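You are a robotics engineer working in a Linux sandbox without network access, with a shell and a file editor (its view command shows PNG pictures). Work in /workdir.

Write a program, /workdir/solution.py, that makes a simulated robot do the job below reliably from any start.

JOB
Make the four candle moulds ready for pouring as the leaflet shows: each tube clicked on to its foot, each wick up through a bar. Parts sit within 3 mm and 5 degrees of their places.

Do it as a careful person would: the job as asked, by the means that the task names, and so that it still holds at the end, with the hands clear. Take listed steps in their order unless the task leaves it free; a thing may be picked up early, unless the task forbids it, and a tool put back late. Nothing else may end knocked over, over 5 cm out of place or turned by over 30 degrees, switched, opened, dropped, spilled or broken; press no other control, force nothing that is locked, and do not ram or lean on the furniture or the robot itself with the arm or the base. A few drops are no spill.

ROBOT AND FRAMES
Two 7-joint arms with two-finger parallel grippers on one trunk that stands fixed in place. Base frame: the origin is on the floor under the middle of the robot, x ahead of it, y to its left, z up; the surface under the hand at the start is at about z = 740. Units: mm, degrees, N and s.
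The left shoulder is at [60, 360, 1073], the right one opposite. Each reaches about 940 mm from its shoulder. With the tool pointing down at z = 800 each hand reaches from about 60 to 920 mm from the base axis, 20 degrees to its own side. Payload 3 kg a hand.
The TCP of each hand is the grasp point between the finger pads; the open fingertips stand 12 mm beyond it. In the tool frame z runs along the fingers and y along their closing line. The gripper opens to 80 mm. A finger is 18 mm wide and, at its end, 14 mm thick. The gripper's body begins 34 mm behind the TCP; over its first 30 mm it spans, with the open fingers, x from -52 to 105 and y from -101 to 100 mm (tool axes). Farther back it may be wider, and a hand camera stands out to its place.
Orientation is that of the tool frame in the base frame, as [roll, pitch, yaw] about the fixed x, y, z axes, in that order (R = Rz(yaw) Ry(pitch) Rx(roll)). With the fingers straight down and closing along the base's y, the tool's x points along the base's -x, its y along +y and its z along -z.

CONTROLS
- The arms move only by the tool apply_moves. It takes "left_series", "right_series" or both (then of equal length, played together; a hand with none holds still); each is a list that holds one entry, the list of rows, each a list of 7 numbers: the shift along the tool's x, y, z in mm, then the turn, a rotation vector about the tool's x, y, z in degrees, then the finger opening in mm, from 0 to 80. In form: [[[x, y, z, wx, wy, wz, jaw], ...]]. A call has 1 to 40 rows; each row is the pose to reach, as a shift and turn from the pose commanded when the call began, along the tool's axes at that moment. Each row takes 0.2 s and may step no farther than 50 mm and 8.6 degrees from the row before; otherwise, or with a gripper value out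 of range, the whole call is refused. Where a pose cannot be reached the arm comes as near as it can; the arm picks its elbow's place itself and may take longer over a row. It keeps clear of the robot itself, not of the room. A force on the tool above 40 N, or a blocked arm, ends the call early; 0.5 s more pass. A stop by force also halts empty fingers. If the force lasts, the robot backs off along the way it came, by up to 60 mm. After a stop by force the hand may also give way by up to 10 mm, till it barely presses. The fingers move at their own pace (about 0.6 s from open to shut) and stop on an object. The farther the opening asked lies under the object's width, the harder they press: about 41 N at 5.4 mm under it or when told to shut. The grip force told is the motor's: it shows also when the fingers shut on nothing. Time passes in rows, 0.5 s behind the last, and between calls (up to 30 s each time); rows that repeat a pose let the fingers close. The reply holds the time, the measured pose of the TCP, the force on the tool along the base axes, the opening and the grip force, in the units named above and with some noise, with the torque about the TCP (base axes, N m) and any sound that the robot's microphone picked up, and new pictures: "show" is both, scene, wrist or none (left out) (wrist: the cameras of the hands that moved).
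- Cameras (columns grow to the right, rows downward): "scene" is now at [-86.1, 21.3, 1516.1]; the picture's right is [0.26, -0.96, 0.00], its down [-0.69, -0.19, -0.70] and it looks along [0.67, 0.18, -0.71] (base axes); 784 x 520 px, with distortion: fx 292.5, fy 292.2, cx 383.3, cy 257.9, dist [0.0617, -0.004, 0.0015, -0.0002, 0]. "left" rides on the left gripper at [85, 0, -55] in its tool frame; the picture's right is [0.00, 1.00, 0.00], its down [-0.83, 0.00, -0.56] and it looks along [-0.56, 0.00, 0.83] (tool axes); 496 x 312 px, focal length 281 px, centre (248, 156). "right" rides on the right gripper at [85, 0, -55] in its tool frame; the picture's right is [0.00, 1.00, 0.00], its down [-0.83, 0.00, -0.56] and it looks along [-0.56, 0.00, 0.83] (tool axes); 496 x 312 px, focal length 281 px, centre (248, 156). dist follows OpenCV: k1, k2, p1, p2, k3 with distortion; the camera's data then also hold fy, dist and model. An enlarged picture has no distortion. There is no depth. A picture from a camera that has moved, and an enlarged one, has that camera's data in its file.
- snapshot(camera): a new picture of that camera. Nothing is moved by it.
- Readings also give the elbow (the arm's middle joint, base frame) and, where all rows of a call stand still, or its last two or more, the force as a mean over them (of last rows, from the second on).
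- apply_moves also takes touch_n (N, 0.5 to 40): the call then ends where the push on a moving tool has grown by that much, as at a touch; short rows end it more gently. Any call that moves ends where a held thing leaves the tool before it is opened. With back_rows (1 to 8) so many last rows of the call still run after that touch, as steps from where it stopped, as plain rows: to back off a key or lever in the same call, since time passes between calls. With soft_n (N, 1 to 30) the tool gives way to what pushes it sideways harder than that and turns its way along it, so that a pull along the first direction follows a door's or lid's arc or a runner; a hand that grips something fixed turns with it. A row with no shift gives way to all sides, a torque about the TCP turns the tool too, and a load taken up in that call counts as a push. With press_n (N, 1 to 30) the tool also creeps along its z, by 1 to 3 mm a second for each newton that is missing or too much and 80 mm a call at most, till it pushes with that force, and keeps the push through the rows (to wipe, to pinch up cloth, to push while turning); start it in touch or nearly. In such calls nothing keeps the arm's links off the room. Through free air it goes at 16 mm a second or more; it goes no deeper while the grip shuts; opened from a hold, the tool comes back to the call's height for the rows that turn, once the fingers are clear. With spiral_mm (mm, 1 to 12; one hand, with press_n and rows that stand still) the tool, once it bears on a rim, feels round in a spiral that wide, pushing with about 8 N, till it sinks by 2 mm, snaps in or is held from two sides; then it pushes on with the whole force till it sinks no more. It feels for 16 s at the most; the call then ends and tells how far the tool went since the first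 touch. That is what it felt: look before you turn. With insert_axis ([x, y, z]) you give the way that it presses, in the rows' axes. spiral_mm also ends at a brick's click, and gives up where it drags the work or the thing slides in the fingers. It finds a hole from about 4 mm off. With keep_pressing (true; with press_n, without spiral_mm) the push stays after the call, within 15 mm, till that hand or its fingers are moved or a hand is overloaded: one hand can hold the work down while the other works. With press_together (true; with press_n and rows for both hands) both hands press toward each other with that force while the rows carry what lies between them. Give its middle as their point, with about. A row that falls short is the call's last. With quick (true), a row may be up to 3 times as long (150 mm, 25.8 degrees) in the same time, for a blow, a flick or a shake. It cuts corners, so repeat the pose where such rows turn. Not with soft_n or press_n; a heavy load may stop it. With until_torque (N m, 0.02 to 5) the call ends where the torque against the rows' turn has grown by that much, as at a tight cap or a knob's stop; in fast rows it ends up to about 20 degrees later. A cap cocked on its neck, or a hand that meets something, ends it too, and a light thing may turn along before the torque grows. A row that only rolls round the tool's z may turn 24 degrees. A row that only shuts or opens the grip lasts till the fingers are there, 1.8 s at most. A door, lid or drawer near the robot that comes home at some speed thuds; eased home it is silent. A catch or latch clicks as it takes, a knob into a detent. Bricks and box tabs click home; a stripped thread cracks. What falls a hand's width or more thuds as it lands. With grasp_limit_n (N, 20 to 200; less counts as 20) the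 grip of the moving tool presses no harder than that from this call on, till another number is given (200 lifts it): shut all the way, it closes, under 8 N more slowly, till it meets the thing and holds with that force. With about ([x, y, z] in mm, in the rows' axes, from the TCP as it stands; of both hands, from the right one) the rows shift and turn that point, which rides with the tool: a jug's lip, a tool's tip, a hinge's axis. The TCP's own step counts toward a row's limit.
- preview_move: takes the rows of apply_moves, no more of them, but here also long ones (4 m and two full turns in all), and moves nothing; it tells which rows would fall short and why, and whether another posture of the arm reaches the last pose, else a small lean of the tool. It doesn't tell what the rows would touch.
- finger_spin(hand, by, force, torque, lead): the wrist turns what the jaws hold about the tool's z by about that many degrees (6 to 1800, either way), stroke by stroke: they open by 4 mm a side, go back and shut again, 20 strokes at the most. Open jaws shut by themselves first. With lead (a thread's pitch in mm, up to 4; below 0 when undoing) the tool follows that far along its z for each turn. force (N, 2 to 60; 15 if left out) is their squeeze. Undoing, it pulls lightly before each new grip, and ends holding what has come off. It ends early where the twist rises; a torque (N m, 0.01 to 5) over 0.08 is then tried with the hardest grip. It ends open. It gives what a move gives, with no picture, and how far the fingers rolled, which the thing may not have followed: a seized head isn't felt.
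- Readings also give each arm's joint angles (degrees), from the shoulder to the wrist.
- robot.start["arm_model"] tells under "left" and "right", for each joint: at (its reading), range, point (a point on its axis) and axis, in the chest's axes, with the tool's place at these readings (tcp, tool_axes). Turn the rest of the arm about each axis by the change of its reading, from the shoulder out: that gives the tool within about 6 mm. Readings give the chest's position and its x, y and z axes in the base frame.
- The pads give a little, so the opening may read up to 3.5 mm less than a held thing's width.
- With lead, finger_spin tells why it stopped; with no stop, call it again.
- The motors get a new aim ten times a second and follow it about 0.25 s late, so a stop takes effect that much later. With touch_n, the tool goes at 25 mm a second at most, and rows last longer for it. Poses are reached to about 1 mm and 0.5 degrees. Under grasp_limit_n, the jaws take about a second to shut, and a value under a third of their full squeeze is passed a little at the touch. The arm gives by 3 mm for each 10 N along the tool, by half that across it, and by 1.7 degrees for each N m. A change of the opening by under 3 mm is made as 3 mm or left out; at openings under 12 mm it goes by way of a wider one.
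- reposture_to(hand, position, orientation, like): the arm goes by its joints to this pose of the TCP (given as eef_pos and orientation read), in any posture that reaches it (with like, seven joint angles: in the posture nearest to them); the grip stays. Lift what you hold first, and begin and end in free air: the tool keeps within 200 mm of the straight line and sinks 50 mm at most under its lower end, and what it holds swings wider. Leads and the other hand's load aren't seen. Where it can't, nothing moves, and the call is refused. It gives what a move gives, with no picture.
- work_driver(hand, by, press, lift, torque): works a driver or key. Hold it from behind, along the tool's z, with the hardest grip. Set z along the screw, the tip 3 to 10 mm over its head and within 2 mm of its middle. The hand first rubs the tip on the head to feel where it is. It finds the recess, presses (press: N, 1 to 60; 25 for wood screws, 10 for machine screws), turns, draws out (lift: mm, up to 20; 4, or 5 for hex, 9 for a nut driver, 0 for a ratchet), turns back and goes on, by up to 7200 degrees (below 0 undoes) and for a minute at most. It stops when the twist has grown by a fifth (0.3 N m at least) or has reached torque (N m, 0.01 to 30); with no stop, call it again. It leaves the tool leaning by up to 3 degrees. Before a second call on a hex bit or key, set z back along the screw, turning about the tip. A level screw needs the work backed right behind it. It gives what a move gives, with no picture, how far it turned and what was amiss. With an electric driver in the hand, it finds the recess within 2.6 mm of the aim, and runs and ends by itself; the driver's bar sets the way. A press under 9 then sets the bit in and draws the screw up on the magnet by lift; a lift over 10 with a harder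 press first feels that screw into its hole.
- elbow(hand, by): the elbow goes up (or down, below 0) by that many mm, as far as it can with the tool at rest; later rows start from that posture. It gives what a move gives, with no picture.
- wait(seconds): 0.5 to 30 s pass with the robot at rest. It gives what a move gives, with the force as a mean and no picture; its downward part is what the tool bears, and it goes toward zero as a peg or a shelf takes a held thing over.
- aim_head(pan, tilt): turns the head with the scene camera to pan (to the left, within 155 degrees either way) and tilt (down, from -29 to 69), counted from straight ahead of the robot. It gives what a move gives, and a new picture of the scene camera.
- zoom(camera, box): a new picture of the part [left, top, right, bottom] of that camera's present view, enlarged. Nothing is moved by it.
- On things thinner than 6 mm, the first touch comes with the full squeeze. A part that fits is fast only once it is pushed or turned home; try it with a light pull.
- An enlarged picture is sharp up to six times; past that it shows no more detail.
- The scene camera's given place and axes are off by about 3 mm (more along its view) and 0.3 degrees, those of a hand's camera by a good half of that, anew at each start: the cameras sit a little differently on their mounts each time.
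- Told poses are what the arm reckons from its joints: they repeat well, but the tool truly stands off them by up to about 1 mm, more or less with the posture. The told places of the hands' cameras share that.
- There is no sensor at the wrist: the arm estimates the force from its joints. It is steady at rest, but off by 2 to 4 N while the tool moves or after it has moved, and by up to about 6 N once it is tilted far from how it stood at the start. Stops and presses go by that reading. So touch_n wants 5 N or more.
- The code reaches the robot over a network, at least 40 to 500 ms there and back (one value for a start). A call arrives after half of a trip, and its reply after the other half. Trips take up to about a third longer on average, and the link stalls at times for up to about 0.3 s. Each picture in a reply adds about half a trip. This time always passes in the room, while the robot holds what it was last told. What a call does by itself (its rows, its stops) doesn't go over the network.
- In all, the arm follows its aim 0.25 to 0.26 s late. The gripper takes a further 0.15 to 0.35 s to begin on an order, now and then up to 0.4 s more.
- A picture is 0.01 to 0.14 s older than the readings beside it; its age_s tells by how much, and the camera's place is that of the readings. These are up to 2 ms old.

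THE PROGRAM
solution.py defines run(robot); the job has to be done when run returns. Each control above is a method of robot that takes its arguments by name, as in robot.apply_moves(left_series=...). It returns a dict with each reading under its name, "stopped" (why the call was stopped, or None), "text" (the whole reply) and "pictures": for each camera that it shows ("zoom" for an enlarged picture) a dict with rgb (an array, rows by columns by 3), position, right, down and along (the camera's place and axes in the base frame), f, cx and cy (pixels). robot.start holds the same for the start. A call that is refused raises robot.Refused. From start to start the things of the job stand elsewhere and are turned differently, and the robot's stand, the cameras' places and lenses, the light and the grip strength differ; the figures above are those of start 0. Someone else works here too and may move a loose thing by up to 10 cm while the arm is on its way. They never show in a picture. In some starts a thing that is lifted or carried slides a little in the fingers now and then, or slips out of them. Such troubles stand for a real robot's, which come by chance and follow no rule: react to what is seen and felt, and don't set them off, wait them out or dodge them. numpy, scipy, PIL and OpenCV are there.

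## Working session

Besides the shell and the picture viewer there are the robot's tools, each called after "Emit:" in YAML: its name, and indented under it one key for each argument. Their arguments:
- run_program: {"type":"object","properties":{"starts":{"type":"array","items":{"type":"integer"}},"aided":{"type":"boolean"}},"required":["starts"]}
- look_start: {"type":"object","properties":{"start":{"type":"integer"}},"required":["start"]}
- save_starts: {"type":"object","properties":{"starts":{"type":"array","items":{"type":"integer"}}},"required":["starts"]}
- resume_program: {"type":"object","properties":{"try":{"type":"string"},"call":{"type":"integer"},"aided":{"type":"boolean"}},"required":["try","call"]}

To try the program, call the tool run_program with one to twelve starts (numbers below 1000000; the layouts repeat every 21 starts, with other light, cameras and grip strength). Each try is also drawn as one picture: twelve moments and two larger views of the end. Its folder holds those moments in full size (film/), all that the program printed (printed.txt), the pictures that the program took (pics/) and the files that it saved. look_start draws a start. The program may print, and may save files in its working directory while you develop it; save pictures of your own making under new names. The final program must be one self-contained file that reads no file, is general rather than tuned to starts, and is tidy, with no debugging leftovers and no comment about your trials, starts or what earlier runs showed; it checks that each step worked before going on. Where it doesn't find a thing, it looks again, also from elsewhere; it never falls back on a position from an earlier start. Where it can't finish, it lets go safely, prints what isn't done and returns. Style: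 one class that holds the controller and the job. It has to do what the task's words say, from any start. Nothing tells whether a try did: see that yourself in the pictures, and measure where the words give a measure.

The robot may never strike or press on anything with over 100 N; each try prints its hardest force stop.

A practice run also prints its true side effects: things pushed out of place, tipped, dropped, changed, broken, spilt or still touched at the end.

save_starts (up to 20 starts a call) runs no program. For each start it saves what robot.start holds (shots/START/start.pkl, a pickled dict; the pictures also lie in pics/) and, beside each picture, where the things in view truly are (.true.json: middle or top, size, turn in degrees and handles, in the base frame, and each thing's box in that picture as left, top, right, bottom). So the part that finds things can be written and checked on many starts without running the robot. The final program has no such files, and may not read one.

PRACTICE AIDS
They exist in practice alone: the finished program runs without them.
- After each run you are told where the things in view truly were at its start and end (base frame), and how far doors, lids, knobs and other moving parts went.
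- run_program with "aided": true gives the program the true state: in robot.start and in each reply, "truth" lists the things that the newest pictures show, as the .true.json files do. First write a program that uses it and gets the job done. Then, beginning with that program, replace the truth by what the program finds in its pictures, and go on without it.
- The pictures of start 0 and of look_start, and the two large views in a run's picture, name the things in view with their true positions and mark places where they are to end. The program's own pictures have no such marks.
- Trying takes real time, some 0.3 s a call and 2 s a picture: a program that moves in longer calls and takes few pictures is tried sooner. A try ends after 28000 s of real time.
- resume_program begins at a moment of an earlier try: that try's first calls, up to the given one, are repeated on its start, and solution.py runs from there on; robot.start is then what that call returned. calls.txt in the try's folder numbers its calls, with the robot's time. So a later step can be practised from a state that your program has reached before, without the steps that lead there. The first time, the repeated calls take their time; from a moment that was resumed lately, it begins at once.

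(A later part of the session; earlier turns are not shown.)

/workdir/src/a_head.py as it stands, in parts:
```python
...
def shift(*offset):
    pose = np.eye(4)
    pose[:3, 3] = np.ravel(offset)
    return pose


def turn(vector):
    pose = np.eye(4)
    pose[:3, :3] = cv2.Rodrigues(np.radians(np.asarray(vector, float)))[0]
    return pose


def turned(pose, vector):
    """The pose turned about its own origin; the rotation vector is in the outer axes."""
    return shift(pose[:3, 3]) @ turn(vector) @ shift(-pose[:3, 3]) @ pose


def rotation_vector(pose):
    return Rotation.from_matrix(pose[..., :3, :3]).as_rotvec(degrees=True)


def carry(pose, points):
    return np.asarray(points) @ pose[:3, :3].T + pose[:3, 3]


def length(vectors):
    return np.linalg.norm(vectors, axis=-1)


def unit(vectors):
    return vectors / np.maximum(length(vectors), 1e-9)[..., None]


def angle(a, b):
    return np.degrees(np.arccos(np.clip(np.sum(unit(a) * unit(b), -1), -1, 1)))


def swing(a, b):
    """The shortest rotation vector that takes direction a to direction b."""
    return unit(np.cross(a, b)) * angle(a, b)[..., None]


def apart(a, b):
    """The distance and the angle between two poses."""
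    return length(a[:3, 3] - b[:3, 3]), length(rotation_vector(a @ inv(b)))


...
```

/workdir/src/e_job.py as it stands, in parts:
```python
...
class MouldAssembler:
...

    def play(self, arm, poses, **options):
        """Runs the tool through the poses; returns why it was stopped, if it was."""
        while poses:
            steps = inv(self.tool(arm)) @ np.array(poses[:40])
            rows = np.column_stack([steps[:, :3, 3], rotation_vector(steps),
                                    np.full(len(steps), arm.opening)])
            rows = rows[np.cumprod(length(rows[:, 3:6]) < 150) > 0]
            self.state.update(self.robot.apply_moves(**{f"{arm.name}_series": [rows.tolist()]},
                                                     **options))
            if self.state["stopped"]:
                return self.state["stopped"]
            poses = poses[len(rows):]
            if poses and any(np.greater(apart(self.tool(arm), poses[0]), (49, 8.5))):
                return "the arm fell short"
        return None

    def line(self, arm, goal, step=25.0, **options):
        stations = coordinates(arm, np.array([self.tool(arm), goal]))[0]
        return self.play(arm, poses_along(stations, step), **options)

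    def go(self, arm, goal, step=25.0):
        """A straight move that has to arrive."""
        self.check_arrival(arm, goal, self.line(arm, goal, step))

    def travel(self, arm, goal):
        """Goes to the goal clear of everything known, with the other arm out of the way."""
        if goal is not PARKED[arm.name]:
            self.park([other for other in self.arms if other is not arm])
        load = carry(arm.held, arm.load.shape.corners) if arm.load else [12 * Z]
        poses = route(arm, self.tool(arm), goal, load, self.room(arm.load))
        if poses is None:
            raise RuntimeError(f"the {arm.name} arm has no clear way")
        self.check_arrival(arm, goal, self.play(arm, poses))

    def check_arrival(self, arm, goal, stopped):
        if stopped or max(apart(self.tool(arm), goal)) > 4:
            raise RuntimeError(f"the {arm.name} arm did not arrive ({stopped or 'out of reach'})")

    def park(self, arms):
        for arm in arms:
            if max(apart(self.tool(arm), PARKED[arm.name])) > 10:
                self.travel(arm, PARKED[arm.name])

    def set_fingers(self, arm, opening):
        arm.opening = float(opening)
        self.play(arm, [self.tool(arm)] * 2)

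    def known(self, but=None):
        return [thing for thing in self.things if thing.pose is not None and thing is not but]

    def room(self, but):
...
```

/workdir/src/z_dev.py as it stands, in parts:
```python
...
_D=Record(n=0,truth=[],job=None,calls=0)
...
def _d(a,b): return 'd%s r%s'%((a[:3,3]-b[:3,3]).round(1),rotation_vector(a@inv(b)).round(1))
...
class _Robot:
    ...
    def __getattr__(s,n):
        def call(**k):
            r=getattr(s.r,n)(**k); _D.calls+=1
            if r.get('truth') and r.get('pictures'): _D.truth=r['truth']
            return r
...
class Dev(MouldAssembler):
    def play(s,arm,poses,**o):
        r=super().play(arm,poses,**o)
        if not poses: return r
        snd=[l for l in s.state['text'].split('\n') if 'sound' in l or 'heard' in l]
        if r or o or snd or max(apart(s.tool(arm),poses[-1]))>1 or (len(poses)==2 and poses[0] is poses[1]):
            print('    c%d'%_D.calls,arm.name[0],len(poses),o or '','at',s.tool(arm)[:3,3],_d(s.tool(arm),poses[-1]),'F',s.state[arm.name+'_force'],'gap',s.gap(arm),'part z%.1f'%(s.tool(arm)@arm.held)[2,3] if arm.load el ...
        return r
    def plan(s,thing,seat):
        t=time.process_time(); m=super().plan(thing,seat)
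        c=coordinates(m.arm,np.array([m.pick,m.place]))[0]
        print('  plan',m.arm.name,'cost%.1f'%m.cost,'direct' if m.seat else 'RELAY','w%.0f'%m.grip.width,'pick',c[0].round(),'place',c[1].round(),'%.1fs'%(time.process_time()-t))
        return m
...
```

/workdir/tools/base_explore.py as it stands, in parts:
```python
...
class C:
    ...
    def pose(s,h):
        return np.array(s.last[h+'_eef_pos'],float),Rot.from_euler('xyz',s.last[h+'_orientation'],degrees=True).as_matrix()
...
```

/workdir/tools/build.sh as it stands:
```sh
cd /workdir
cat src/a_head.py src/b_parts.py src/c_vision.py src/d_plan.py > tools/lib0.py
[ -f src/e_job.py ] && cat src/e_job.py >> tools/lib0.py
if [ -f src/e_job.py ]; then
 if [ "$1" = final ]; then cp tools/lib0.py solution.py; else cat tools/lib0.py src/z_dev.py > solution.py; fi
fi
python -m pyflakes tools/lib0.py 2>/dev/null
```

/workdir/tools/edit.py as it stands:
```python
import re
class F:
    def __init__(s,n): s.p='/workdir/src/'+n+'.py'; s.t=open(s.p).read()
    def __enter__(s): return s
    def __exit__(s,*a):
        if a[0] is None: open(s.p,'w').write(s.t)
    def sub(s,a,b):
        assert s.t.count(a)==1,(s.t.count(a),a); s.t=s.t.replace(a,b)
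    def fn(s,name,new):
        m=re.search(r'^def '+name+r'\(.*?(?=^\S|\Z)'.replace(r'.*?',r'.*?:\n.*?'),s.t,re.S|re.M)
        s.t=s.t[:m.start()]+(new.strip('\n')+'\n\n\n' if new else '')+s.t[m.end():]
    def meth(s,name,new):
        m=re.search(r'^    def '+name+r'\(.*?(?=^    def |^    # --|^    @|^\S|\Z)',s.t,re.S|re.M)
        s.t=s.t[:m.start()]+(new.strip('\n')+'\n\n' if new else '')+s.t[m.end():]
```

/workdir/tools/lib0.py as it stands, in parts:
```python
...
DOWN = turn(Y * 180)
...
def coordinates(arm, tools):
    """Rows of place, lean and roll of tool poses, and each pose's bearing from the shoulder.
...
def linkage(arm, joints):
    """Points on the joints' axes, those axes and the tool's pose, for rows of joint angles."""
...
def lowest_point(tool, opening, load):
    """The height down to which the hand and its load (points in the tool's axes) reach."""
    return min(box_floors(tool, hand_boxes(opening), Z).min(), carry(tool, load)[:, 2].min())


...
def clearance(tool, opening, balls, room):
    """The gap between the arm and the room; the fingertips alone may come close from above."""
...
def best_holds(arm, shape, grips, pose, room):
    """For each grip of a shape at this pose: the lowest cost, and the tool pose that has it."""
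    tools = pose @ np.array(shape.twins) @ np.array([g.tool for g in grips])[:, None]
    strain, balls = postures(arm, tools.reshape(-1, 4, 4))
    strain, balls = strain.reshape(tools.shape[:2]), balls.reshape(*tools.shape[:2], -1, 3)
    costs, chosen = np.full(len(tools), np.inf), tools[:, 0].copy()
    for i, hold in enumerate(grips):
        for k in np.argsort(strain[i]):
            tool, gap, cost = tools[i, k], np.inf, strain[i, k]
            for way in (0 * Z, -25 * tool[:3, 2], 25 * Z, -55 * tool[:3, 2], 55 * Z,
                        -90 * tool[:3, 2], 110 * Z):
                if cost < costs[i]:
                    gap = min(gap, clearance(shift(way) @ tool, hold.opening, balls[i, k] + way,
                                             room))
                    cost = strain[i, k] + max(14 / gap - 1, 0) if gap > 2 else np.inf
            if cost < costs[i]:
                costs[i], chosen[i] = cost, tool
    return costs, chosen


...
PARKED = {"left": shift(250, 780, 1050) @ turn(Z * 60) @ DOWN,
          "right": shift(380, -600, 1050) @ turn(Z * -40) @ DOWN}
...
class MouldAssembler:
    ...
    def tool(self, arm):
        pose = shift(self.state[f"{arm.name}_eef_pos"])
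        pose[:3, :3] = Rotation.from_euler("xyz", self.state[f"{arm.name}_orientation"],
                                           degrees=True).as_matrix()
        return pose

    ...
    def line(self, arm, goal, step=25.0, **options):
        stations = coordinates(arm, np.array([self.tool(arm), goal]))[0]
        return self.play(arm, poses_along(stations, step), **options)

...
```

```bash
cd /workdir; cat runs/007_start9/log.txt; tail -3 runs/007_start9/calls.txt | cut -c1-300
```

```text
    c5 l 15  at [ 249.8  779.8 1051. ] d[-0.2 -0.2  1. ] r[ 0.3 -0.1 -0.2] F [-1.4, -3.8, -0.5] gap 80.0   
    c6 r 8  at [ 381.6 -598.5 1049.8] d[ 1.6  1.5 -0.2] r[-0.1  0.2  0. ] F [-0.6, 0.3, -0.4] gap 80.0   
  stock c13 #001 base[722 128 752]t0; leaflet[945 102 872]t59
    c15 l 37  at [684.5 141.4 964.5] d[-0.8  0.5 -1.7] r[ 0.4 -0.1 -0.1] F [-1.6, -0.5, 1.9] gap 80.0   
    track base 0.90 [715.8 130.2 751.3] tilt0.2 yaw-90.0 d[-6.4  2.2 -0.9] r[ 0. -0. -0.]  TRUE err[ 0.8  0.2 -0.7] yaw-90 tilt0 #002
  stock c19 #003 leaflet[939 104 871]t59; board[ 718 -191  742]t0; board[717 453 742]t0; tube[ 736 -233  780]t1; tube[ 716 -144  785]t0; tube[ 805 -125  790]t0; tube[ 840 -222  796]t1; foot[506 552 750]t2; foot[778 349 758]t2; foot[612 312 759]t1; foot[690 446 760]t5; wick[631 463 804]t2; wick[619 518 804]t1; wick[655 353 804]t1; wick[643 408 804]t1; bar[584  72 744]t1; bar[ 679 -262  752]t1; bar[ 461 -219  744]t3; bar[494   9 744]t2
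== foot of the wide mould t22 call 19 cpu8
  plan left cost0.0 direct w56 pick [507. 552. 759.  -1.   2.   0.  26.] place [721.   7. 777.  -0.  -0.   0. -30.] 0.6s
    c21 l 35  at [510.5 553.9 853.7] d[ 1.  -0.4  0.1] r[ 0.1 -0.1 -0.2] F [-0.6, -3.3, 2.2] gap 68.0   
    identify foot 0.84 [503.9 550.4 753. ] tilt0.0 yaw-3.8 d[-2.6 -1.6  2.5] r[ 1.3 -1.7  0. ]  TRUE err[-0.1  0.4 -0. ] yaw-7 tilt0 #004
  plan left cost0.0 direct w56 pick [504. 550. 761.   0.  -0.   0.  26.] place [721.   7. 777.  -0.  -0.   0. -30.] 0.6s
    settle foot 0.70 [503.9 550.3 753.6] tilt0.0 yaw-2.7 d[-0.  -0.1  0.6] r[-0.   0.   1.1]  TRUE err[-0.1  0.3  0.6] yaw-7 tilt0 #005
    c26 l 8 {'touch_n': 12} at [503.6 550.7 761.8] d[-0.3  0.4  0. ] r[-0.3  0.1 -0.3] F [-1.9, -2.1, 1.4] gap 68.0   
    c27 l 2  at [503.5 550.6 761.9] d[-0.1 -0.1  0.1] r[ 0.  -0.1  0. ] F [-1.9, -1.8, 1.5] gap 54.2   
    c29 l 19  at [715.1  23.  906.4] d[-5.5 15.6 91.3] r[ 0.4 -0.1  1.8] F [-0.3, -3.8, -0.5] gap 54.2 part z898.1  
foot of the wide mould: the left arm did not arrive (out of reach)
END t47 calls 29 cpu 9
27 41.8 s apply_moves
28 42.9 s apply_moves
29 47.1 s apply_moves
```

```bash
cd /workdir && python - <<'EOF'
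import sys; sys.path.insert(0,'/workdir/tools')
from edit import F
with F('z_dev') as f:
    f.sub("        return r\n    def plan","        if len(poses)>12 and not o: print('      q',np.round(s.state[arm.name+'_joint angles']),'elbow',np.round(s.state[arm.name+'_elbow']))\n        if not r and max(apart(s.tool(arm),poses[-1]))>4 and not o: print('      TEXT',[l for l in s.state['text'].split('\\n') if not l.startswith(('left_','right_','chest','head','t:'))])\n        return r\n    def plan")
EOF
bash tools/build.sh
```

```text
(no output)
```

Emit:
run_program:
  starts: [9]
  aided: true

```text
start 9: the program ran to its end; ended at 46 s after 29 calls; force stops 0; side effects: moulds wide foot is still touched; picture: runs/008_start9/film.png
truly, at the start (base frame, mm): mould base middle [715.0, 130.0, 752.0], turned -90.0 degrees; slim mould foot middle [688.0, 446.0, 761.0], turned -162.0 degrees; tabbed wick middle [617.0, 517.0, 806.0], turned -78.0 degrees; wick bar middle [584.0, 72.0, 745.0], turned 127.0 degrees; square mould foot middle [610.0, 312.0, 761.0], turned -33.0 degrees; tabbed wick middle [629.0, 462.0, 806.0], turned -78.0 degrees; wick bar middle [494.0, 8.0, 745.0], turned 100.0 degrees; hexagon mould foot middle [775.0, 348.0, 761.0], turned 3.0 degrees; tabbed wick middle [640.0, 407.0, 806.0], turned -78.0 degrees; wick bar middle [678.0, -261.0, 753.0], turned 108.0 degrees; wide mould foot middle [504.0, 550.0, 753.0], turned -7.0 degrees; tabbed wick middle [652.0, 352.0, 806.0], turned -78.0 degrees; wick bar middle [461.0, -219.0, 745.0], turned 124.0 degrees; slim mould tube middle [839.0, -222.0, 796.0], turned 120.0 degrees; square mould tube middle [804.0, -125.0, 789.0], turned -78.0 degrees; hexagon mould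 tube middle [715.0, -144.0, 784.0], turned -78.0 degrees
truly, at the end (base frame, mm): mould base middle [715.0, 130.0, 752.0], turned -90.0 degrees; slim mould foot middle [688.0, 446.0, 761.0], turned -162.0 degrees; tabbed wick middle [617.0, 517.0, 806.0], turned -78.0 degrees; wick bar middle [584.0, 72.0, 745.0], turned 127.0 degrees; square mould foot middle [610.0, 312.0, 761.0], turned -33.0 degrees; tabbed wick middle [629.0, 462.0, 806.0], turned -78.0 degrees; wick bar middle [494.0, 8.0, 745.0], turned 100.0 degrees; hexagon mould foot middle [775.0, 348.0, 761.0], turned 3.0 degrees; tabbed wick middle [640.0, 407.0, 806.0], turned -78.0 degrees; wick bar middle [678.0, -261.0, 753.0], turned 108.0 degrees; wide mould foot middle [715.0, 22.0, 891.0], turned -63.0 degrees; tabbed wick middle [652.0, 352.0, 806.0], turned -78.0 degrees; wick bar middle [461.0, -219.0, 745.0], turned 124.0 degrees; slim mould tube middle [839.0, -222.0, 796.0], turned 120.0 degrees; square mould tube middle [804.0, -125.0, 789.0], turned -78.0 degrees; hexagon mould tube middle [715.0, -144.0, 784.0], turned -78.0 degrees
```

```bash
cd /workdir; grep -A2 -E " c(5|6|15|21|29) " runs/008_start9/log.txt | cut -c1-700
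```

```text
    c6 r 8  at [ 380.9 -599.6 1050.7] d[0.9 0.4 0.7] r[-0.1 -0.2  0.1] F [-0.7, 1.5, -2.5] gap 80.0   
  stock c13 #001 base[722 128 752]t0; leaflet[945 102 872]t59
    c15 l 37  at [684.  139.9 966.9] d[-1.1 -1.   0.7] r[-0.3 -0.1 -0.3] F [-1.3, -1.7, 1.5] gap 80.0   
      q [ 150.  -28. -134.  119.  -65.   14. -132.] elbow [ 262.  407. 1325.]
    track base 0.90 [715.3 130.2 751.4] tilt0.2 yaw-90.0 d[-6.7  2.2 -0.9] r[ 0. -0. -0.]  TRUE err[ 0.3  0.2 -0.6] yaw-90 tilt0 #002
--
    c29 l 20  at [714.9  21.7 906.5] d[-5.3 14.4 91.4] r[-0.1  0.3  1.4] F [-1.6, -2.4, 0.1] gap 53.9 part z898.3  
      q [164. -84. -92.  73. -83.  90.  27.] elbow [ 385.  369. 1105.]
      TEXT ['left hand out of reach, approached as far as the arm can: row 17 (row 17: joint 1 at its end (1 is at the shoulder); short by 16.0 mm and 2.0 degrees)', "left joints allow a turn about the tool's z of: [230.0, -90.0]"]
```

```bash
cd /workdir && python - <<'EOF'
import sys; sys.path.insert(0,'/workdir/tools')
from edit import F
with F('d_plan') as f:
    f.fn('postures','''
def postures(arm, tools):
    """How awkward each tool pose is (inf if it is out of reach), and its joint angles."""
    strain, angles = np.full(len(tools), np.inf), np.zeros((len(tools), 7))
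    lean = swing(-Z, tools[:, :3, 2])
    across = Rotation.from_rotvec(-lean, degrees=True).apply(tools[:, :3, 1])
    wrist = tools[:, :3, 3] - 207 * tools[:, :3, 2] - arm.points[0]
    bearing = np.degrees(np.arctan2(wrist[:, 1], wrist[:, 0]))
    roll = arm.side * (np.degrees(np.arctan2(-across[:, 0], across[:, 1])) - bearing)
    near = (length(lean) < 85) & (length(wrist) < 808)
    if not near.any():
        return strain, angles
    goals, joints = tools[near], np.tile([0.0, 30, 0, 95, 0, 55, 0], (near.sum(), 1))
    joints[:, 0], joints[:, 6] = -arm.side * bearing[near], (roll[near] + 225) % 360 - 225
    for _ in range(16):
        points, axes, tool = linkage(arm, joints)
        error = np.hstack([np.degrees(goals[:, :3, 3] - tool[:, :3, 3]) / 300,
                           rotation_vector(goals @ inv(tool))])
        rates = np.dstack([np.cross(axes, tool[:, None, :3, 3] - points) / 300, axes])
        rates[:, 2] = 0  # keeps the elbow up
        step = (rates @ np.linalg.solve(rates.transpose(0, 2, 1) @ rates + 0.001 * np.eye(6),
                                        error[..., None]))[..., 0]
        joints += step / np.maximum(1, length(step) / 30)[:, None]
    slack = np.minimum(joints - arm.limits[0], arm.limits[1] - joints).min(1)
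    spare = 719 - length(points[:, 4] - arm.points[0])
    cost = ((length(lean[near]) / 45) ** 2 + (joints[:, 6] / 250) ** 2
            + 3 * np.maximum(1 - slack / 30, 0) + 3 * np.maximum(1 - spare / 40, 0) ** 2
            + np.maximum(1 - joints[:, 5] / 15, 0))
    strain[near] = np.where((length(error) < 0.2) & (slack > 8) & (spare > 5), cost, np.inf)
    angles[near] = joints
    return strain, angles


def wrist_balls(arm, joints):
    """Middles of balls that enclose the wrist and the forearm, for rows of joint angles."""
    points, axes, _ = linkage(arm, joints)
    forearm, cheek = 130 * unit(points[:, 3] - points[:, 4]), 65 * axes[:, 5]
    return points[:, 4:5] + np.stack([cheek, -cheek, forearm + cheek, forearm - cheek], 1)
''')
EOF
cat > src/exp.py <<'EOF'
def experiment(j):
    L,R=j.arms
    def rp(arm,pose):
        st,q=postures(arm,pose[None]); t0=j.state['t']; w=time.time()
        try: j.state.update(j.robot.reposture_to(hand=arm.name,position=pose[:3,3].tolist(),orientation=Rotation.from_matrix(pose[:3,:3]).as_euler('xyz',degrees=True).tolist(),like=q[0].tolist()))
        except j.robot.Refused as e: print('REFUSED',e); return
        print('rp',st,q[0],'->',np.array(j.state[arm.name+'_joint angles'])-q[0],_d(j.tool(arm),pose),'dt%.1f real%.1f'%(j.state['t']-t0,time.time()-w),j.state['stopped'])
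    rp(L,PARKED['left']); print(j.state['text'][:300])
    rp(R,PARKED['right'])
    rp(L,shift(715,0,930)@turn(Z*-30)@DOWN)
    rp(L,shift(450,400,930)@turn(Z*-170)@DOWN)
    rp(L,shift(600,550,930)@turn(Z*110)@DOWN)
    for yaw in (0,-25):
        o=turn(Z*(10+yaw))@turn(Y*-45)@turn(Z*180)@DOWN
        P=lambda d:shift(60+d*np.cos(.17),360+d*np.sin(.17),900)@o
        rp(L,shift(Z*50)@P(850))
        for d in (890,900,910,915,920,925,930):
            j.line(L,P(d),10); q=np.array([j.state['left_joint angles']]); pts=linkage(L,q)[0]
            print(d,postures(L,P(d)[None])[0],'spare %.1f'%(719-length(pts[0,4]-pts[0,0])),q[0],_d(j.tool(L),P(d)),j.state['left_force'])
        j.line(L,shift(Z*50)@P(850))
EOF
bash tools/build.sh
```

```text
(no output)
```

Emit:
run_program:
  starts: [9]
  aided: true

```text
start 9: the program ran to its end; ended at 53 s after 23 calls; force stops 0; side effects: none; picture: runs/009_start9/film.png
truly, at the start (base frame, mm): mould base middle [715.0, 130.0, 752.0], turned -90.0 degrees; slim mould foot middle [688.0, 446.0, 761.0], turned -162.0 degrees; tabbed wick middle [617.0, 517.0, 806.0], turned -78.0 degrees; wick bar middle [584.0, 72.0, 745.0], turned 127.0 degrees; square mould foot middle [610.0, 312.0, 761.0], turned -33.0 degrees; tabbed wick middle [629.0, 462.0, 806.0], turned -78.0 degrees; wick bar middle [494.0, 8.0, 745.0], turned 100.0 degrees; hexagon mould foot middle [775.0, 348.0, 761.0], turned 3.0 degrees; tabbed wick middle [640.0, 407.0, 806.0], turned -78.0 degrees; wick bar middle [678.0, -261.0, 753.0], turned 108.0 degrees; wide mould foot middle [504.0, 550.0, 753.0], turned -7.0 degrees; tabbed wick middle [652.0, 352.0, 806.0], turned -78.0 degrees; wick bar middle [461.0, -219.0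, 745.0], turned 124.0 degrees; slim mould tube middle [839.0, -222.0, 796.0], turned 120.0 degrees; square mould tube middle [804.0, -125.0, 789.0], turned -78.0 degrees; hexagon mould tube middle [715.0, -144.0, 784.0], turned -78.0 degrees
truly, at the end (base frame, mm): mould base middle [715.0, 130.0, 752.0], turned -90.0 degrees; slim mould foot middle [688.0, 446.0, 761.0], turned -162.0 degrees; tabbed wick middle [617.0, 517.0, 806.0], turned -78.0 degrees; wick bar middle [584.0, 72.0, 745.0], turned 127.0 degrees; square mould foot middle [610.0, 312.0, 761.0], turned -33.0 degrees; tabbed wick middle [629.0, 462.0, 806.0], turned -78.0 degrees; wick bar middle [494.0, 8.0, 745.0], turned 100.0 degrees; hexagon mould foot middle [775.0, 348.0, 761.0], turned 3.0 degrees; tabbed wick middle [640.0, 407.0, 806.0], turned -78.0 degrees; wick bar middle [678.0, -261.0, 753.0], turned 108.0 degrees; wide mould foot middle [504.0, 550.0, 753.0], turned -7.0 degrees; tabbed wick middle [652.0, 352.0, 806.0], turned -78.0 degrees; wick bar middle [461.0, -219.0, 745.0], turned 124.0 degrees; slim mould tube middle [839.0, -222.0, 796.0], turned 120.0 degrees; square mould tube middle [804.0, -125.0, 789.0], turned -78.0 degrees; hexagon mould tube middle [715.0, -144.0, 784.0], turned -78.0 degrees
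```

```bash
cd /workdir; grep -v "^    c" runs/009_start9/log.txt | cut -c1-260
```

```text
rp [0.] [-65.6 -13.4   0.  136.8   0.   56.6  -5.6] -> [ 0.5  0.1 -0.6 -0.1  0.1  0.1  0.1] d[-0.2  0.5  0.3] r[-0.2 -0.1  0.3] dt3.4 real1.5 None
t: 3.4
left_eef_pos: [249.8, 780.5, 1050.3]
left_orientation: [-179.8, -0.1, -119.7]
left_force: [0.0, -2.7, 0.8]
left_ft_torque: [0.21, 0.01, 0.0]
left_finger_gap: 80.0
left_gripper_force: 0.1
left_joint angles: [-65.1, -13.3, -0.6, 136.7, 0.1, 56.7, -5.5]
left_elbow: [62.0, 367.1, 1400.0]
right_ee
rp [0.3] [-36.9 -24.4   0.  147.1  -0.   57.3   3.1] -> [ 1.2  0.1 -1.  -0.2 -0.5  0.3  0.5] d[1.1 0.2 0.3] r[ 0.1  0.2 -0. ] dt2.6 real1.0 None
rp [0.] [28.8 44.6  0.  72.7 -0.  62.7 -1.2] -> [-0.3 -0.1  0.6  0.2 -0.6 -0.1  0.3] d[-0.2 -0.4  0.3] r[ 0.2 -0.1  0. ] dt3.6 real1.9 None
rp [1.8] [  -5.8  -12.5    0.   156.6    0.    36.  -175.8] -> [ 1.2 -0.3 -1.4  0.2 -0.2 -0.4  0. ] d[-0.1  0.4  0.5] r[-0.1 -0.3 -0. ] dt4.8 real1.9 None
rp [0.3] [-19.3  14.7   0.  121.6   0.   43.7  90.6] -> [ 2.1 -0.1 -2.3  0.1  0.8  0.  -0.5] d[-0.3  0.3  0.2] r[-0.  -0.   0.1] dt7.0 real4.0 None
rp [2.2] [  -9.8   49.4    0.    80.3   -1.3    5.3 -178.6] -> [-1.2  0.   1.   0.1 -4.7 -0.1  3.8] d[ 0.2 -0.1 -0.1] r[0.1 0.  0.1] dt7.0 real3.5 None
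890 [2.] spare 31.3 [ -12.1   64.1    3.3   61.    -6.5   10.1 -176.1] d[ 0.3 -0.5 -0.5] r[-0.4  0.  -0.4] [-0.4, -3.7, 1.1]
900 [2.3] spare 22.3 [ -11.4   66.9    2.3   55.7   -6.7   12.4 -175.3] d[-0.3  0.8  0.8] r[ 0.2 -0.2  0.2] [-0.2, -3.3, 1.9]
910 [3.2] spare 12.6 [ -11.3   70.7    2.7   48.6   -6.6   15.7 -175.7] d[-0.7 -0.4 -0.2] r[ 0.2 -0.1  0.2] [-1.4, -0.6, 1.2]
915 [4.1] spare 6.1 [ -11.8   74.     4.3   42.1   -6.2   19.3 -177.5] d[ 0.7 -0.1  1.1] r[-0.4  0.2 -0.3] [0.0, -0.2, 1.0]
920 [inf] spare 2.5 [ -11.2   77.     3.4   37.    -6.4   21.  -176.6] d[-0.5 -0.1 -1.4] r[ 0.2 -0.1  0.2] [1.8, -1.4, 1.8]
925 [inf] spare 0.4 [ -10.7   85.2    3.9   21.7   -5.2   28.2 -178.8] d[-3.3 -0.6  0. ] r[ 0.1  0.  -0.3] [1.9, -2.3, -0.6]
      TEXT ['left hand out of reach, approached as far as the arm can: row 1 (row 1: the arm is stretched; short by 8.0 mm and 0.0 degrees)', "left joints allow a turn about the tool's z of: [30.0, -300.0]"]
930 [inf] spare -0.3 [ -10.8   83.     3.7   25.8   -5.1   26.2 -178.5] d[-7.4 -1.2  0. ] r[ 0.1  0.  -0.3] [-0.5, -1.3, 0.6]
rp [inf] [  -9.5   49.9    0.    73.4   51.    22.2 -246.7] -> [-28.2   7.2  37.4   3.7 -63.5  -7.5  37. ] d[-0.1 -0.6 -0.1] r[-0.1  0.   0. ] dt2.5 real1.8 None
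890 [inf] spare 21.4 [ -34.8   74.9   44.9   55.1  -28.7   22.4 -205.7] d[0.3 0.1 0.1] r[-0.   0.1 -0.1] [1.1, -0.7, 1.0]
900 [inf] spare 12.9 [ -32.5   77.5   45.4   48.9  -27.9   25.1 -207.4] d[-0.5  0.4  0.6] r[-0.1  0.   0. ] [0.7, -0.6, 1.6]
910 [inf] spare 3.2 [ -28.8   82.5   48.    38.2  -28.9   29.5 -209.9] d[ 0.4  0.1 -0.5] r[ 0.1 -0.3 -0.1] [-1.4, -2.3, 1.8]
915 [inf] spare -0.3 [ -27.1   91.1   68.1   26.8  -51.3   37.3 -207.7] d[-1.4 -0.1  0.4] r[0.2 0.1 0.2] [-0.8, -1.3, -0.1]
      TEXT ['left hand out of reach, approached as far as the arm can: row 1 (row 1: joint 7 at its end (1 is at the shoulder); short by 8.0 mm and 0.0 degrees)', "left joints allow a turn about the tool's z of: [0.0, -330.0]"]
920 [inf] spare -0.3 [ -26.8   91.2   68.    26.3  -51.1   37.4 -208. ] d[-6.3 -1.3  0. ] r[0.1 0.1 0.2] [0.4, -1.9, 1.2]
      TEXT ['left hand out of reach, approached as far as the arm can: row 1 (row 1: joint 7 at its end (1 is at the shoulder); short by 6.0 mm and 0.0 degrees)', "left joints allow a turn about the tool's z of: [0.0, -330.0]"]
925 [inf] spare -0.3 [ -26.8   91.2   68.    26.3  -51.1   37.4 -208. ] d[-11.3  -2.2   0. ] r[0.2 0.1 0.2] [0.5, -1.8, 1.2]
      TEXT ['left hand out of reach, approached as far as the arm can: row 1 (row 1: joint 7 at its end (1 is at the shoulder); short by 8.0 mm and 0.0 degrees)', "left joints allow a turn about the tool's z of: [0.0, -330.0]"]
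930 [inf] spare -0.3 [ -26.8   91.2   68.    26.3  -51.1   37.4 -208. ] d[-16.2  -3.    0.1] r[0.2 0.1 0.2] [0.5, -1.8, 1.2]
END t52 calls 23 cpu 1
```

```bash
cd /workdir && cat > src/exp.py <<'EOF'
def experiment(j):
    L,R=j.arms
    np.set_printoptions(precision=2)
    pose=shift(715,100,950)@DOWN
    j.state.update(j.robot.reposture_to(hand='left',position=pose[:3,3].tolist(),orientation=[180,0,180]))
    cmd=pose
    for d,rows,o in ((0,1,{}),(.5,1,{}),(1,1,{}),(2,1,{}),(4,1,{}),(8,1,{}),(20,1,{}),(12,8,{'touch_n':8})):
        E=[];S=[]
        for k in range(8):
            s=d*(1 if k%4<2 else -1); b=j.tool(L)
            j.state.update(j.robot.apply_moves(left_series=[[[0,0,s*(i+1)/rows,0,0,0,80] for i in range(rows)]],**o))
            cmd=cmd@shift(0,0,s); t=j.tool(L)
            E.append(np.r_[(t-cmd)[:3,3],rotation_vector(t@inv(cmd))]); S.append(np.r_[(t-b@shift(0,0,s))[:3,3],rotation_vector(t@inv(b))])
        print(d,rows,'vs cmd mean',np.mean(E,0),'sd',np.std(E,0),'step rms',np.sqrt(np.mean(np.square(S),0)))
        if d in(1,8): print(np.array(E)[:,:3].T)
    for k in range(3):
        j.state.update(j.robot.wait(seconds=1)); print(_d(j.tool(L),cmd))
EOF
bash tools/build.sh
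```

```text
(no output)
```

Emit:
run_program:
  starts: [9]
  aided: true

```text
start 9: the program ran to its end; ended at 67 s after 68 calls; force stops 0; side effects: none; picture: runs/010_start9/film.png
truly, at the start (base frame, mm): mould base middle [715.0, 130.0, 752.0], turned -90.0 degrees; slim mould foot middle [688.0, 446.0, 761.0], turned -162.0 degrees; tabbed wick middle [617.0, 517.0, 806.0], turned -78.0 degrees; wick bar middle [584.0, 72.0, 745.0], turned 127.0 degrees; square mould foot middle [610.0, 312.0, 761.0], turned -33.0 degrees; tabbed wick middle [629.0, 462.0, 806.0], turned -78.0 degrees; wick bar middle [494.0, 8.0, 745.0], turned 100.0 degrees; hexagon mould foot middle [775.0, 348.0, 761.0], turned 3.0 degrees; tabbed wick middle [640.0, 407.0, 806.0], turned -78.0 degrees; wick bar middle [678.0, -261.0, 753.0], turned 108.0 degrees; wide mould foot middle [504.0, 550.0, 753.0], turned -7.0 degrees; tabbed wick middle [652.0, 352.0, 806.0], turned -78.0 degrees; wick bar middle [461.0, -219.0, 745.0], turned 124.0 degrees; slim mould tube middle [839.0, -222.0, 796.0], turned 120.0 degrees; square mould tube middle [804.0, -125.0, 789.0], turned -78.0 degrees; hexagon mould tube middle [715.0, -144.0, 784.0], turned -78.0 degrees
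truly, at the end (base frame, mm): mould base middle [715.0, 130.0, 752.0], turned -90.0 degrees; slim mould foot middle [688.0, 446.0, 761.0], turned -162.0 degrees; tabbed wick middle [617.0, 517.0, 806.0], turned -78.0 degrees; wick bar middle [584.0, 72.0, 745.0], turned 127.0 degrees; square mould foot middle [610.0, 312.0, 761.0], turned -33.0 degrees; tabbed wick middle [629.0, 462.0, 806.0], turned -78.0 degrees; wick bar middle [494.0, 8.0, 745.0], turned 100.0 degrees; hexagon mould foot middle [775.0, 348.0, 761.0], turned 3.0 degrees; tabbed wick middle [640.0, 407.0, 806.0], turned -78.0 degrees; wick bar middle [678.0, -261.0, 753.0], turned 108.0 degrees; wide mould foot middle [504.0, 550.0, 753.0], turned -7.0 degrees; tabbed wick middle [652.0, 352.0, 806.0], turned -78.0 degrees; wick bar middle [461.0, -219.0, 745.0], turned 124.0 degrees; slim mould tube middle [839.0, -222.0, 796.0], turned 120.0 degrees; square mould tube middle [804.0, -125.0, 789.0], turned -78.0 degrees; hexagon mould tube middle [715.0, -144.0, 784.0], turned -78.0 degrees
```

```bash
cd /workdir; grep -v "^    c" runs/010_start9/log.txt | cut -c1-260
```

```text
0 1 vs cmd mean [ 0.29  0.3  -0.03 -0.2  -0.    0.2 ] sd [0.03 0.   0.04 0.   0.   0.  ] step rms [0.08 0.07 0.25 0.   0.04 0.  ]
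0.5 1 vs cmd mean [ 0.08  0.28 -0.04 -0.2  -0.    0.2 ] sd [0.11 0.14 0.34 0.   0.   0.  ] step rms [0.15 0.14 0.48 0.   0.   0.  ]
1 1 vs cmd mean [-0.01  0.31 -0.16 -0.2  -0.    0.2 ] sd [0.09 0.09 0.14 0.   0.   0.  ] step rms [0.09 0.06 0.17 0.   0.   0.  ]
[[ 0.   0.  -0.1 -0.1 -0.1  0.   0.   0.2]
 [ 0.2  0.2  0.3  0.3  0.3  0.3  0.4  0.5]
 [ 0.1 -0.2 -0.1  0.  -0.3 -0.3 -0.2 -0.3]]
2 1 vs cmd mean [-0.15  0.38 -0.15 -0.2  -0.    0.2 ] sd [0.14 0.13 0.17 0.   0.   0.  ] step rms [0.15 0.2  0.22 0.   0.   0.  ]
4 1 vs cmd mean [-0.12  0.43 -0.18 -0.2  -0.    0.2 ] sd [0.12 0.13 0.28 0.   0.   0.  ] step rms [0.16 0.14 0.3  0.   0.   0.  ]
8 1 vs cmd mean [-0.26  0.22 -0.16 -0.22 -0.    0.2 ] sd [0.09 0.19 0.24 0.04 0.   0.  ] step rms [0.14 0.13 0.39 0.07 0.   0.  ]
[[-0.2 -0.3 -0.1 -0.3 -0.2 -0.3 -0.3 -0.4]
 [ 0.4  0.4  0.5  0.3  0.1  0.   0.   0.1]
 [ 0.3 -0.5 -0.1  0.1 -0.3 -0.4 -0.2 -0.2]]
20 1 vs cmd mean [-0.17 -0.06  0.01 -0.25 -0.03  0.2 ] sd [0.16 0.25 0.63 0.05 0.04 0.  ] step rms [0.19 0.44 0.98 0.07 0.07 0.  ]
12 8 vs cmd mean [-0.19  0.16  0.05 -0.2  -0.    0.2 ] sd [0.16 0.12 0.17 0.   0.   0.  ] step rms [0.25 0.12 0.25 0.   0.   0.  ]
d[-0.3  0.3 -0.2] r[-0.2 -0.   0.2]
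d[-0.2  0.3 -0.1] r[-0.2 -0.   0.2]
d[-0.3  0.3 -0.1] r[-0.2 -0.   0.2]
END t67 calls 68 cpu 1
```

```bash
cd /workdir && rm src/exp.py && python - <<'EOF'
import sys; sys.path.insert(0,'/workdir/tools')
from edit import F
with F('d_plan') as f:
    f.fn('coordinates','')
    f.fn('poses_along','''
def poses_along(stations, step):
    """Poses on straight lines through the stations, in steps that the arm accepts."""
    poses = []
    for a, b in zip(stations, stations[1:]):
        count = int(np.ceil(np.max(np.divide(apart(a, b), (step, 6)))))
        way, twist = (b - a)[:3, 3], rotation_vector(b @ inv(a))
        poses += [shift(k * way) @ turned(a, k * twist) for k in np.linspace(0, 1, count + 1)[1:]]
    return poses
''')
    f.sub('''    for _ in range(16):
''','''    easy = arm.limits + [[25], [-25]]
    easy[:, 2] = 0  # the elbow stays up unless another joint nears its end
    for damping in np.geomspace(0.02, 1e-5, 16):
''')
    f.sub('''        rates[:, 2] = 0  # keeps the elbow up
        step = (rates @ np.linalg.solve(rates.transpose(0, 2, 1) @ rates + 0.001 * np.eye(6),
                                        error[..., None]))[..., 0]
''','''        relief = (np.clip(joints, *easy) - joints) * (1, 1, 0.1, 1, 1, 1, 1.5)
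        step = np.linalg.solve(rates @ rates.transpose(0, 2, 1) + damping * np.eye(7),
                               rates @ error[..., None] + damping * relief[..., None])[..., 0]
''')
    f.sub("(joints[:, 6] / 250) ** 2\n","(joints[:, 6] / 250) ** 2 + (joints[:, 2] / 40) ** 2\n")
    f.sub('''    strain, balls = postures(arm, tools.reshape(-1, 4, 4))
    strain, balls = strain.reshape(tools.shape[:2]), balls.reshape(*tools.shape[:2], -1, 3)
''','''    strain, joints = postures(arm, tools.reshape(-1, 4, 4))
    strain = strain.reshape(tools.shape[:2])
    balls = wrist_balls(arm, joints).reshape(*strain.shape, -1, 3)
''')
    f.fn('route','''
def gaps_along(arm, tools, room, joints=None):
    """The clearance at each tool pose; none where it is out of reach."""
    strain, joints = postures(arm, np.array(tools)) if joints is None else (joints[:, 0], joints)
    return np.array([clearance(tool, arm.opening, balls, room) for tool, balls
                     in zip(tools, wrist_balls(arm, joints))]) * np.isfinite(strain)


def routes(arm, start, joints, goal, load, room):
    """Yields clear ways over everything loose: stations up, joints to swing to, stations down."""
    for extra, pull in product((0, 50, 120), (0, 80, 180)):
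        legs = []
        for end in (start, goal):
            rise = room.top + 30 + extra - lowest_point(end, arm.opening, load)
            top = shift(Z * max(rise, 0)) @ end
            inward = np.r_[arm.points[0, :2] - end[:2, 3], 0]
            legs.append([end, top, shift(unit(inward) * pull * (length(inward) > 600)) @ top])
        strain, aims = postures(arm, legs[1][2][None])
        sweep_joints = np.linspace(joints, aims[0], 4 + int(abs(aims[0] - joints).max() / 5))
        swept = linkage(arm, sweep_joints)[2]
        if (np.isfinite(strain[0]) and gaps_along(arm, swept, room, sweep_joints).min() > 20
                and min(lowest_point(tool, arm.opening, load) for tool in swept) > room.top + 18
                and all(gaps_along(arm, [leg[2]] + poses_along(leg, 30), room).min() > 1
                        for leg in legs)):
            yield legs[0], aims[0], legs[1][::-1]
''')
with F('e_job') as f:
    f.meth('play','''
    def play(self, arm, poses, **options):
        """Runs the tool through the poses; returns why it was stopped, if it was."""
        for first in range(0, len(poses), 40):
            steps = inv(self.tool(arm)) @ np.array(poses[first:first + 40])
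            rows = np.column_stack([steps[:, :3, 3], rotation_vector(steps),
                                    np.full(len(steps), arm.opening)])
            self.state.update(self.robot.apply_moves(**{f"{arm.name}_series": [rows.tolist()]},
                                                     **options))
            if self.state["stopped"]:
                return self.state["stopped"]
        return None
''')
    f.meth('line','''
    def line(self, arm, *stations, step=25.0, **options):
        poses = poses_along([self.tool(arm), *stations], step)
        return self.play(arm, poses + [stations[-1]], **options)
''')
    f.meth('go','''
    def go(self, arm, *stations, step=25.0):
        """A move along straight lines that has to arrive."""
        self.line(arm, *stations, step=step)
        self.check_arrival(arm, stations[-1])
''')
    f.meth('travel','''
    def travel(self, arm, goal):
        """Goes to the goal clear of everything known, with the other arm out of the way."""
        if goal is not PARKED[arm.name]:
            self.park([other for other in self.arms if other is not arm])
        start, room = self.tool(arm), self.room(arm.load)
        joints = np.array(self.state[f"{arm.name}_joint angles"])
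        if apart(start, goal)[0] < 120 and abs(postures(arm, goal[None])[1] - joints).max() < 35:
            gaps = gaps_along(arm, [start] + poses_along([start, goal], 15), room)
            if gaps.min() > max(2, 0.7 * min(gaps[0], gaps[-1])) and not arm.load:
                return self.go(arm, goal)
        load = carry(arm.held, arm.load.shape.corners) if arm.load else [12 * Z]
        for up, aim, down in routes(arm, start, joints, goal, load, room):
            if apart(self.tool(arm), up[-1])[0] > 1:
                self.go(arm, *up[1:], step=35)
            angles = Rotation.from_matrix(down[0][:3, :3]).as_euler("xyz", degrees=True)
            try:
                self.state.update(self.robot.reposture_to(
                    hand=arm.name, position=down[0][:3, 3].tolist(), orientation=angles.tolist(),
                    like=aim.tolist()))
            except self.robot.Refused:
                continue
            self.check_arrival(arm, down[0])
            return self.go(arm, *down[1:], step=35)
        raise RuntimeError(f"the {arm.name} arm has no clear way")
''')
    f.meth('check_arrival','''
    def check_arrival(self, arm, goal):
        if self.state["stopped"] or max(apart(self.tool(arm), goal)) > 4:
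            why = self.state["stopped"] or "out of reach"
            raise RuntimeError(f"the {arm.name} arm did not arrive ({why})")
''')
    import re
    f.t=re.sub(r"(self\.(?:go|line)\(arm, .*), ([\d.]+)(, touch_n.*)?\)\n",lambda m:"%s, step=%s%s)\n"%(m[1],m[2],m[3] or ''),f.t)
with F('z_dev') as f:
    f.sub("        c=coordinates(m.arm,np.array([m.pick,m.place]))[0]\n","        T=np.array([m.pick,m.place]); c=np.column_stack([T[:,:3,3],angle(T[:,:3,2],-Z)*np.sign(T[:,2,0]),postures(m.arm,T)[1][:,[2,6]]])\n")
    f.sub("c[0].round(),'place',c[1].round()","c[0].round().astype(int),'place',c[1].round().astype(int)")
    f.sub("        if len(poses)>12 and not o: print('      q',np.round(s.state[arm.name+'_joint angles']),'elbow',np.round(s.state[arm.name+'_elbow']))\n","")
    f.sub("poses[-1]))>1 or","poses[-1]))>2 or")
    f.sub("            r=getattr(s.r,n)(**k); _D.calls+=1\n","            try: r=getattr(s.r,n)(**k); _D.calls+=1\n            except s.Refused as e: print('    REFUSED',n,e); raise\n")
EOF
grep -n "step=" src/e_job.py | wc -l; bash tools/build.sh
```

```text
11
```

Emit:
run_program:
  starts: [9]
  aided: true

```text
start 9: the program ran to its end; ended at 41 s after 30 calls; force stops 0; side effects: moulds wide foot is still touched; picture: runs/011_start9/film.png
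truly, at the start (base frame, mm): mould base middle [715.0, 130.0, 752.0], turned -90.0 degrees; slim mould foot middle [688.0, 446.0, 761.0], turned -162.0 degrees; tabbed wick middle [617.0, 517.0, 806.0], turned -78.0 degrees; wick bar middle [584.0, 72.0, 745.0], turned 127.0 degrees; square mould foot middle [610.0, 312.0, 761.0], turned -33.0 degrees; tabbed wick middle [629.0, 462.0, 806.0], turned -78.0 degrees; wick bar middle [494.0, 8.0, 745.0], turned 100.0 degrees; hexagon mould foot middle [775.0, 348.0, 761.0], turned 3.0 degrees; tabbed wick middle [640.0, 407.0, 806.0], turned -78.0 degrees; wick bar middle [678.0, -261.0, 753.0], turned 108.0 degrees; wide mould foot middle [504.0, 550.0, 753.0], turned -7.0 degrees; tabbed wick middle [652.0, 352.0, 806.0], turned -78.0 degrees; wick bar middle [461.0, -219.0, 745.0], turned 124.0 degrees; slim mould tube middle [839.0, -222.0, 796.0], turned 120.0 degrees; square mould tube middle [804.0, -125.0, 789.0], turned -78.0 degrees; hexagon mould tube middle [715.0, -144.0, 784.0], turned -78.0 degrees
truly, at the end (base frame, mm): mould base middle [715.0, 130.0, 752.0], turned -90.0 degrees; slim mould foot middle [688.0, 446.0, 761.0], turned -162.0 degrees; tabbed wick middle [617.0, 517.0, 806.0], turned -78.0 degrees; wick bar middle [584.0, 72.0, 745.0], turned 127.0 degrees; square mould foot middle [610.0, 312.0, 761.0], turned -33.0 degrees; tabbed wick middle [629.0, 462.0, 806.0], turned -78.0 degrees; wick bar middle [494.0, 8.0, 745.0], turned 100.0 degrees; hexagon mould foot middle [775.0, 348.0, 761.0], turned 3.0 degrees; tabbed wick middle [640.0, 407.0, 806.0], turned -78.0 degrees; wick bar middle [678.0, -261.0, 753.0], turned 108.0 degrees; wide mould foot middle [504.0, 551.0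, 765.0], turned -7.0 degrees; tabbed wick middle [652.0, 352.0, 806.0], turned -78.0 degrees; wick bar middle [461.0, -219.0, 745.0], turned 124.0 degrees; slim mould tube middle [839.0, -222.0, 796.0], turned 120.0 degrees; square mould tube middle [804.0, -125.0, 789.0], turned -78.0 degrees; hexagon mould tube middle [715.0, -144.0, 784.0], turned -78.0 degrees
```

```bash
cd /workdir; cat runs/011_start9/log.txt | sed 's/  */ /g' | cut -c1-230 | head -70
```

```text
 stock c15 #001 base[722 128 752]t0; leaflet[945 102 872]t59
 track base 0.90 [715.9 130.5 751.3] tilt0.2 yaw-90.0 d[-6.1 2.4 -1. ] r[ 0. -0. 0.1] TRUE err[ 0.9 0.5 -0.7] yaw-90 tilt0 #002
 stock c21 #003 leaflet[939 105 871]t59; board[ 718 -191 742]t0; board[717 453 742]t0; tube[ 736 -232 780]t1; tube[ 716 -144 785]t0; tube[ 805 -125 790]t0; tube[ 840 -222 797]t1; foot[507 552 751]t2; foot[778 349 758]t2; foot[612 
== foot of the wide mould t20 call 21 cpu8
 plan left cost0.0 direct w56 pick [507 552 759 2 1 1] place [721 7 777 0 0 -2] 0.7s
 identify foot 0.82 [503.8 550.4 753. ] tilt0.0 yaw-21.0 d[-2.9 -1.7 2.5] r[ 1.2 -1.9 -16.7] TRUE err[-0.2 0.4 0. ] yaw-7 tilt0 #004
 plan left cost0.0 direct w56 pick [504 550 761 0 0 1] place [721 7 777 0 0 -2] 0.7s
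 settle foot 0.75 [503.8 550.4 753.4] tilt0.0 yaw-21.1 d[ 0. -0. 0.4] r[-0. 0. -0.1] TRUE err[-0.2 0.4 0.4] yaw-7 tilt0 #005
 c28 l 9 {'touch_n': 12} at [504. 550.3 762.5] d[ 0.2 -0.1 0.9] r[ 0.2 -0.2 -0. ] F [-1.9, -3.4, 1.3] gap 68.0 
 c29 l 2 at [504. 550.3 762.6] d[0. 0. 0.1] r[ 0. -0. 0.] F [-1.8, -3.4, 1.3] gap 54.4 
foot of the wide mould: the left arm has no clear way
END t40 calls 30 cpu 9
```

```bash
cd /workdir && python - <<'EOF'
import sys; sys.path.insert(0,'/workdir/tools')
from edit import F
with F('d_plan') as f:
    f.sub("def routes(arm, start, joints, goal, load, room):","def routes(arm, start, goal, load, room):")
    f.sub('''        strain, aims = postures(arm, legs[1][2][None])
        sweep_joints = np.linspace(joints, aims[0], 4 + int(abs(aims[0] - joints).max() / 5))
        swept = linkage(arm, sweep_joints)[2]
        if (np.isfinite(strain[0]) and gaps_along(arm, swept, room, sweep_joints).min() > 20
''','''        strain, (first, last) = postures(arm, np.array([leg[2] for leg in legs]))
        joints = np.linspace(first, last, 4 + int(abs(last - first).max() / 5))
        swept = linkage(arm, joints)[2]
        if (np.isfinite(strain).all() and gaps_along(arm, swept, room, joints).min() > 20
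''')
    f.sub("yield legs[0], aims[0],","yield legs[0], last,")
with F('e_job') as f:
    f.sub("routes(arm, start, joints, goal","routes(arm, start, goal")
EOF
bash tools/build.sh
cat > tools/lg <<'EOF'
#!/bin/bash
# lg START [grep args]: newest log of that start
d=$(ls -d /workdir/runs/*_start$1* | tail -1); shift
sed 's/  */ /g; s/\[ /[/g; s/ \]/]/g; s/\. / /g; s/\.\]/]/g; s/-0 /0 /g; s/-0\]/0]/g; s/,//g' $d/log.txt
EOF
chmod +x tools/lg
```

```text
(no output)
```

Emit:
run_program:
  starts: [9]
  aided: true

```text
start 9: the program ran to its end; ended at 353 s after 255 calls; force stops 0; side effects: none; picture: runs/012_start9/film.png
truly, at the start (base frame, mm): mould base middle [715.0, 130.0, 752.0], turned -90.0 degrees; slim mould foot middle [688.0, 446.0, 761.0], turned -162.0 degrees; tabbed wick middle [617.0, 517.0, 806.0], turned -78.0 degrees; wick bar middle [584.0, 72.0, 745.0], turned 127.0 degrees; square mould foot middle [610.0, 312.0, 761.0], turned -33.0 degrees; tabbed wick middle [629.0, 462.0, 806.0], turned -78.0 degrees; wick bar middle [494.0, 8.0, 745.0], turned 100.0 degrees; hexagon mould foot middle [775.0, 348.0, 761.0], turned 3.0 degrees; tabbed wick middle [640.0, 407.0, 806.0], turned -78.0 degrees; wick bar middle [678.0, -261.0, 753.0], turned 108.0 degrees; wide mould foot middle [504.0, 550.0, 753.0], turned -7.0 degrees; tabbed wick middle [652.0, 352.0, 806.0], turned -78.0 degrees; wick bar middle [461.0, -219.0, 745.0], turned 124.0 degrees; slim mould tube middle [839.0, -222.0, 796.0], turned 120.0 degrees; square mould tube middle [804.0, -125.0, 789.0], turned -78.0 degrees; hexagon mould tube middle [715.0, -144.0, 784.0], turned -78.0 degrees
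truly, at the end (base frame, mm): mould base middle [715.0, 130.0, 752.0], turned -90.0 degrees; slim mould foot middle [720.0, 253.0, 769.0], turned 145.0 degrees; tabbed wick middle [720.0, 253.0, 833.0], turned -110.0 degrees; wick bar middle [584.0, 72.0, 745.0], turned 127.0 degrees; square mould foot middle [720.0, 173.0, 769.0], turned -180.0 degrees; tabbed wick middle [720.0, 173.0, 833.0], turned -97.0 degrees; wick bar middle [494.0, 8.0, 745.0], turned 100.0 degrees; hexagon mould foot middle [720.0, 92.0, 769.0], turned -30.0 degrees; tabbed wick middle [720.0, 91.0, 833.0], turned -93.0 degrees; wick bar middle [678.0, -261.0, 753.0], turned 108.0 degrees; wide mould foot middle [720.0, 7.0, 769.0], turned -62.0 degrees; tabbed wick middle [841.0, 32.0, 746.0], turned -14.0 degrees; wick bar middle [461.0, -219.0, 745.0], turned 124.0 degrees; slim mould tube middle [839.0, -222.0, 796.0], turned 120.0 degrees; square mould tube middle [531.0, 134.0, 761.0], turned -13.0 degrees; hexagon mould tube middle [715.0, -144.0, 784.0], turned -78.0 degrees
```

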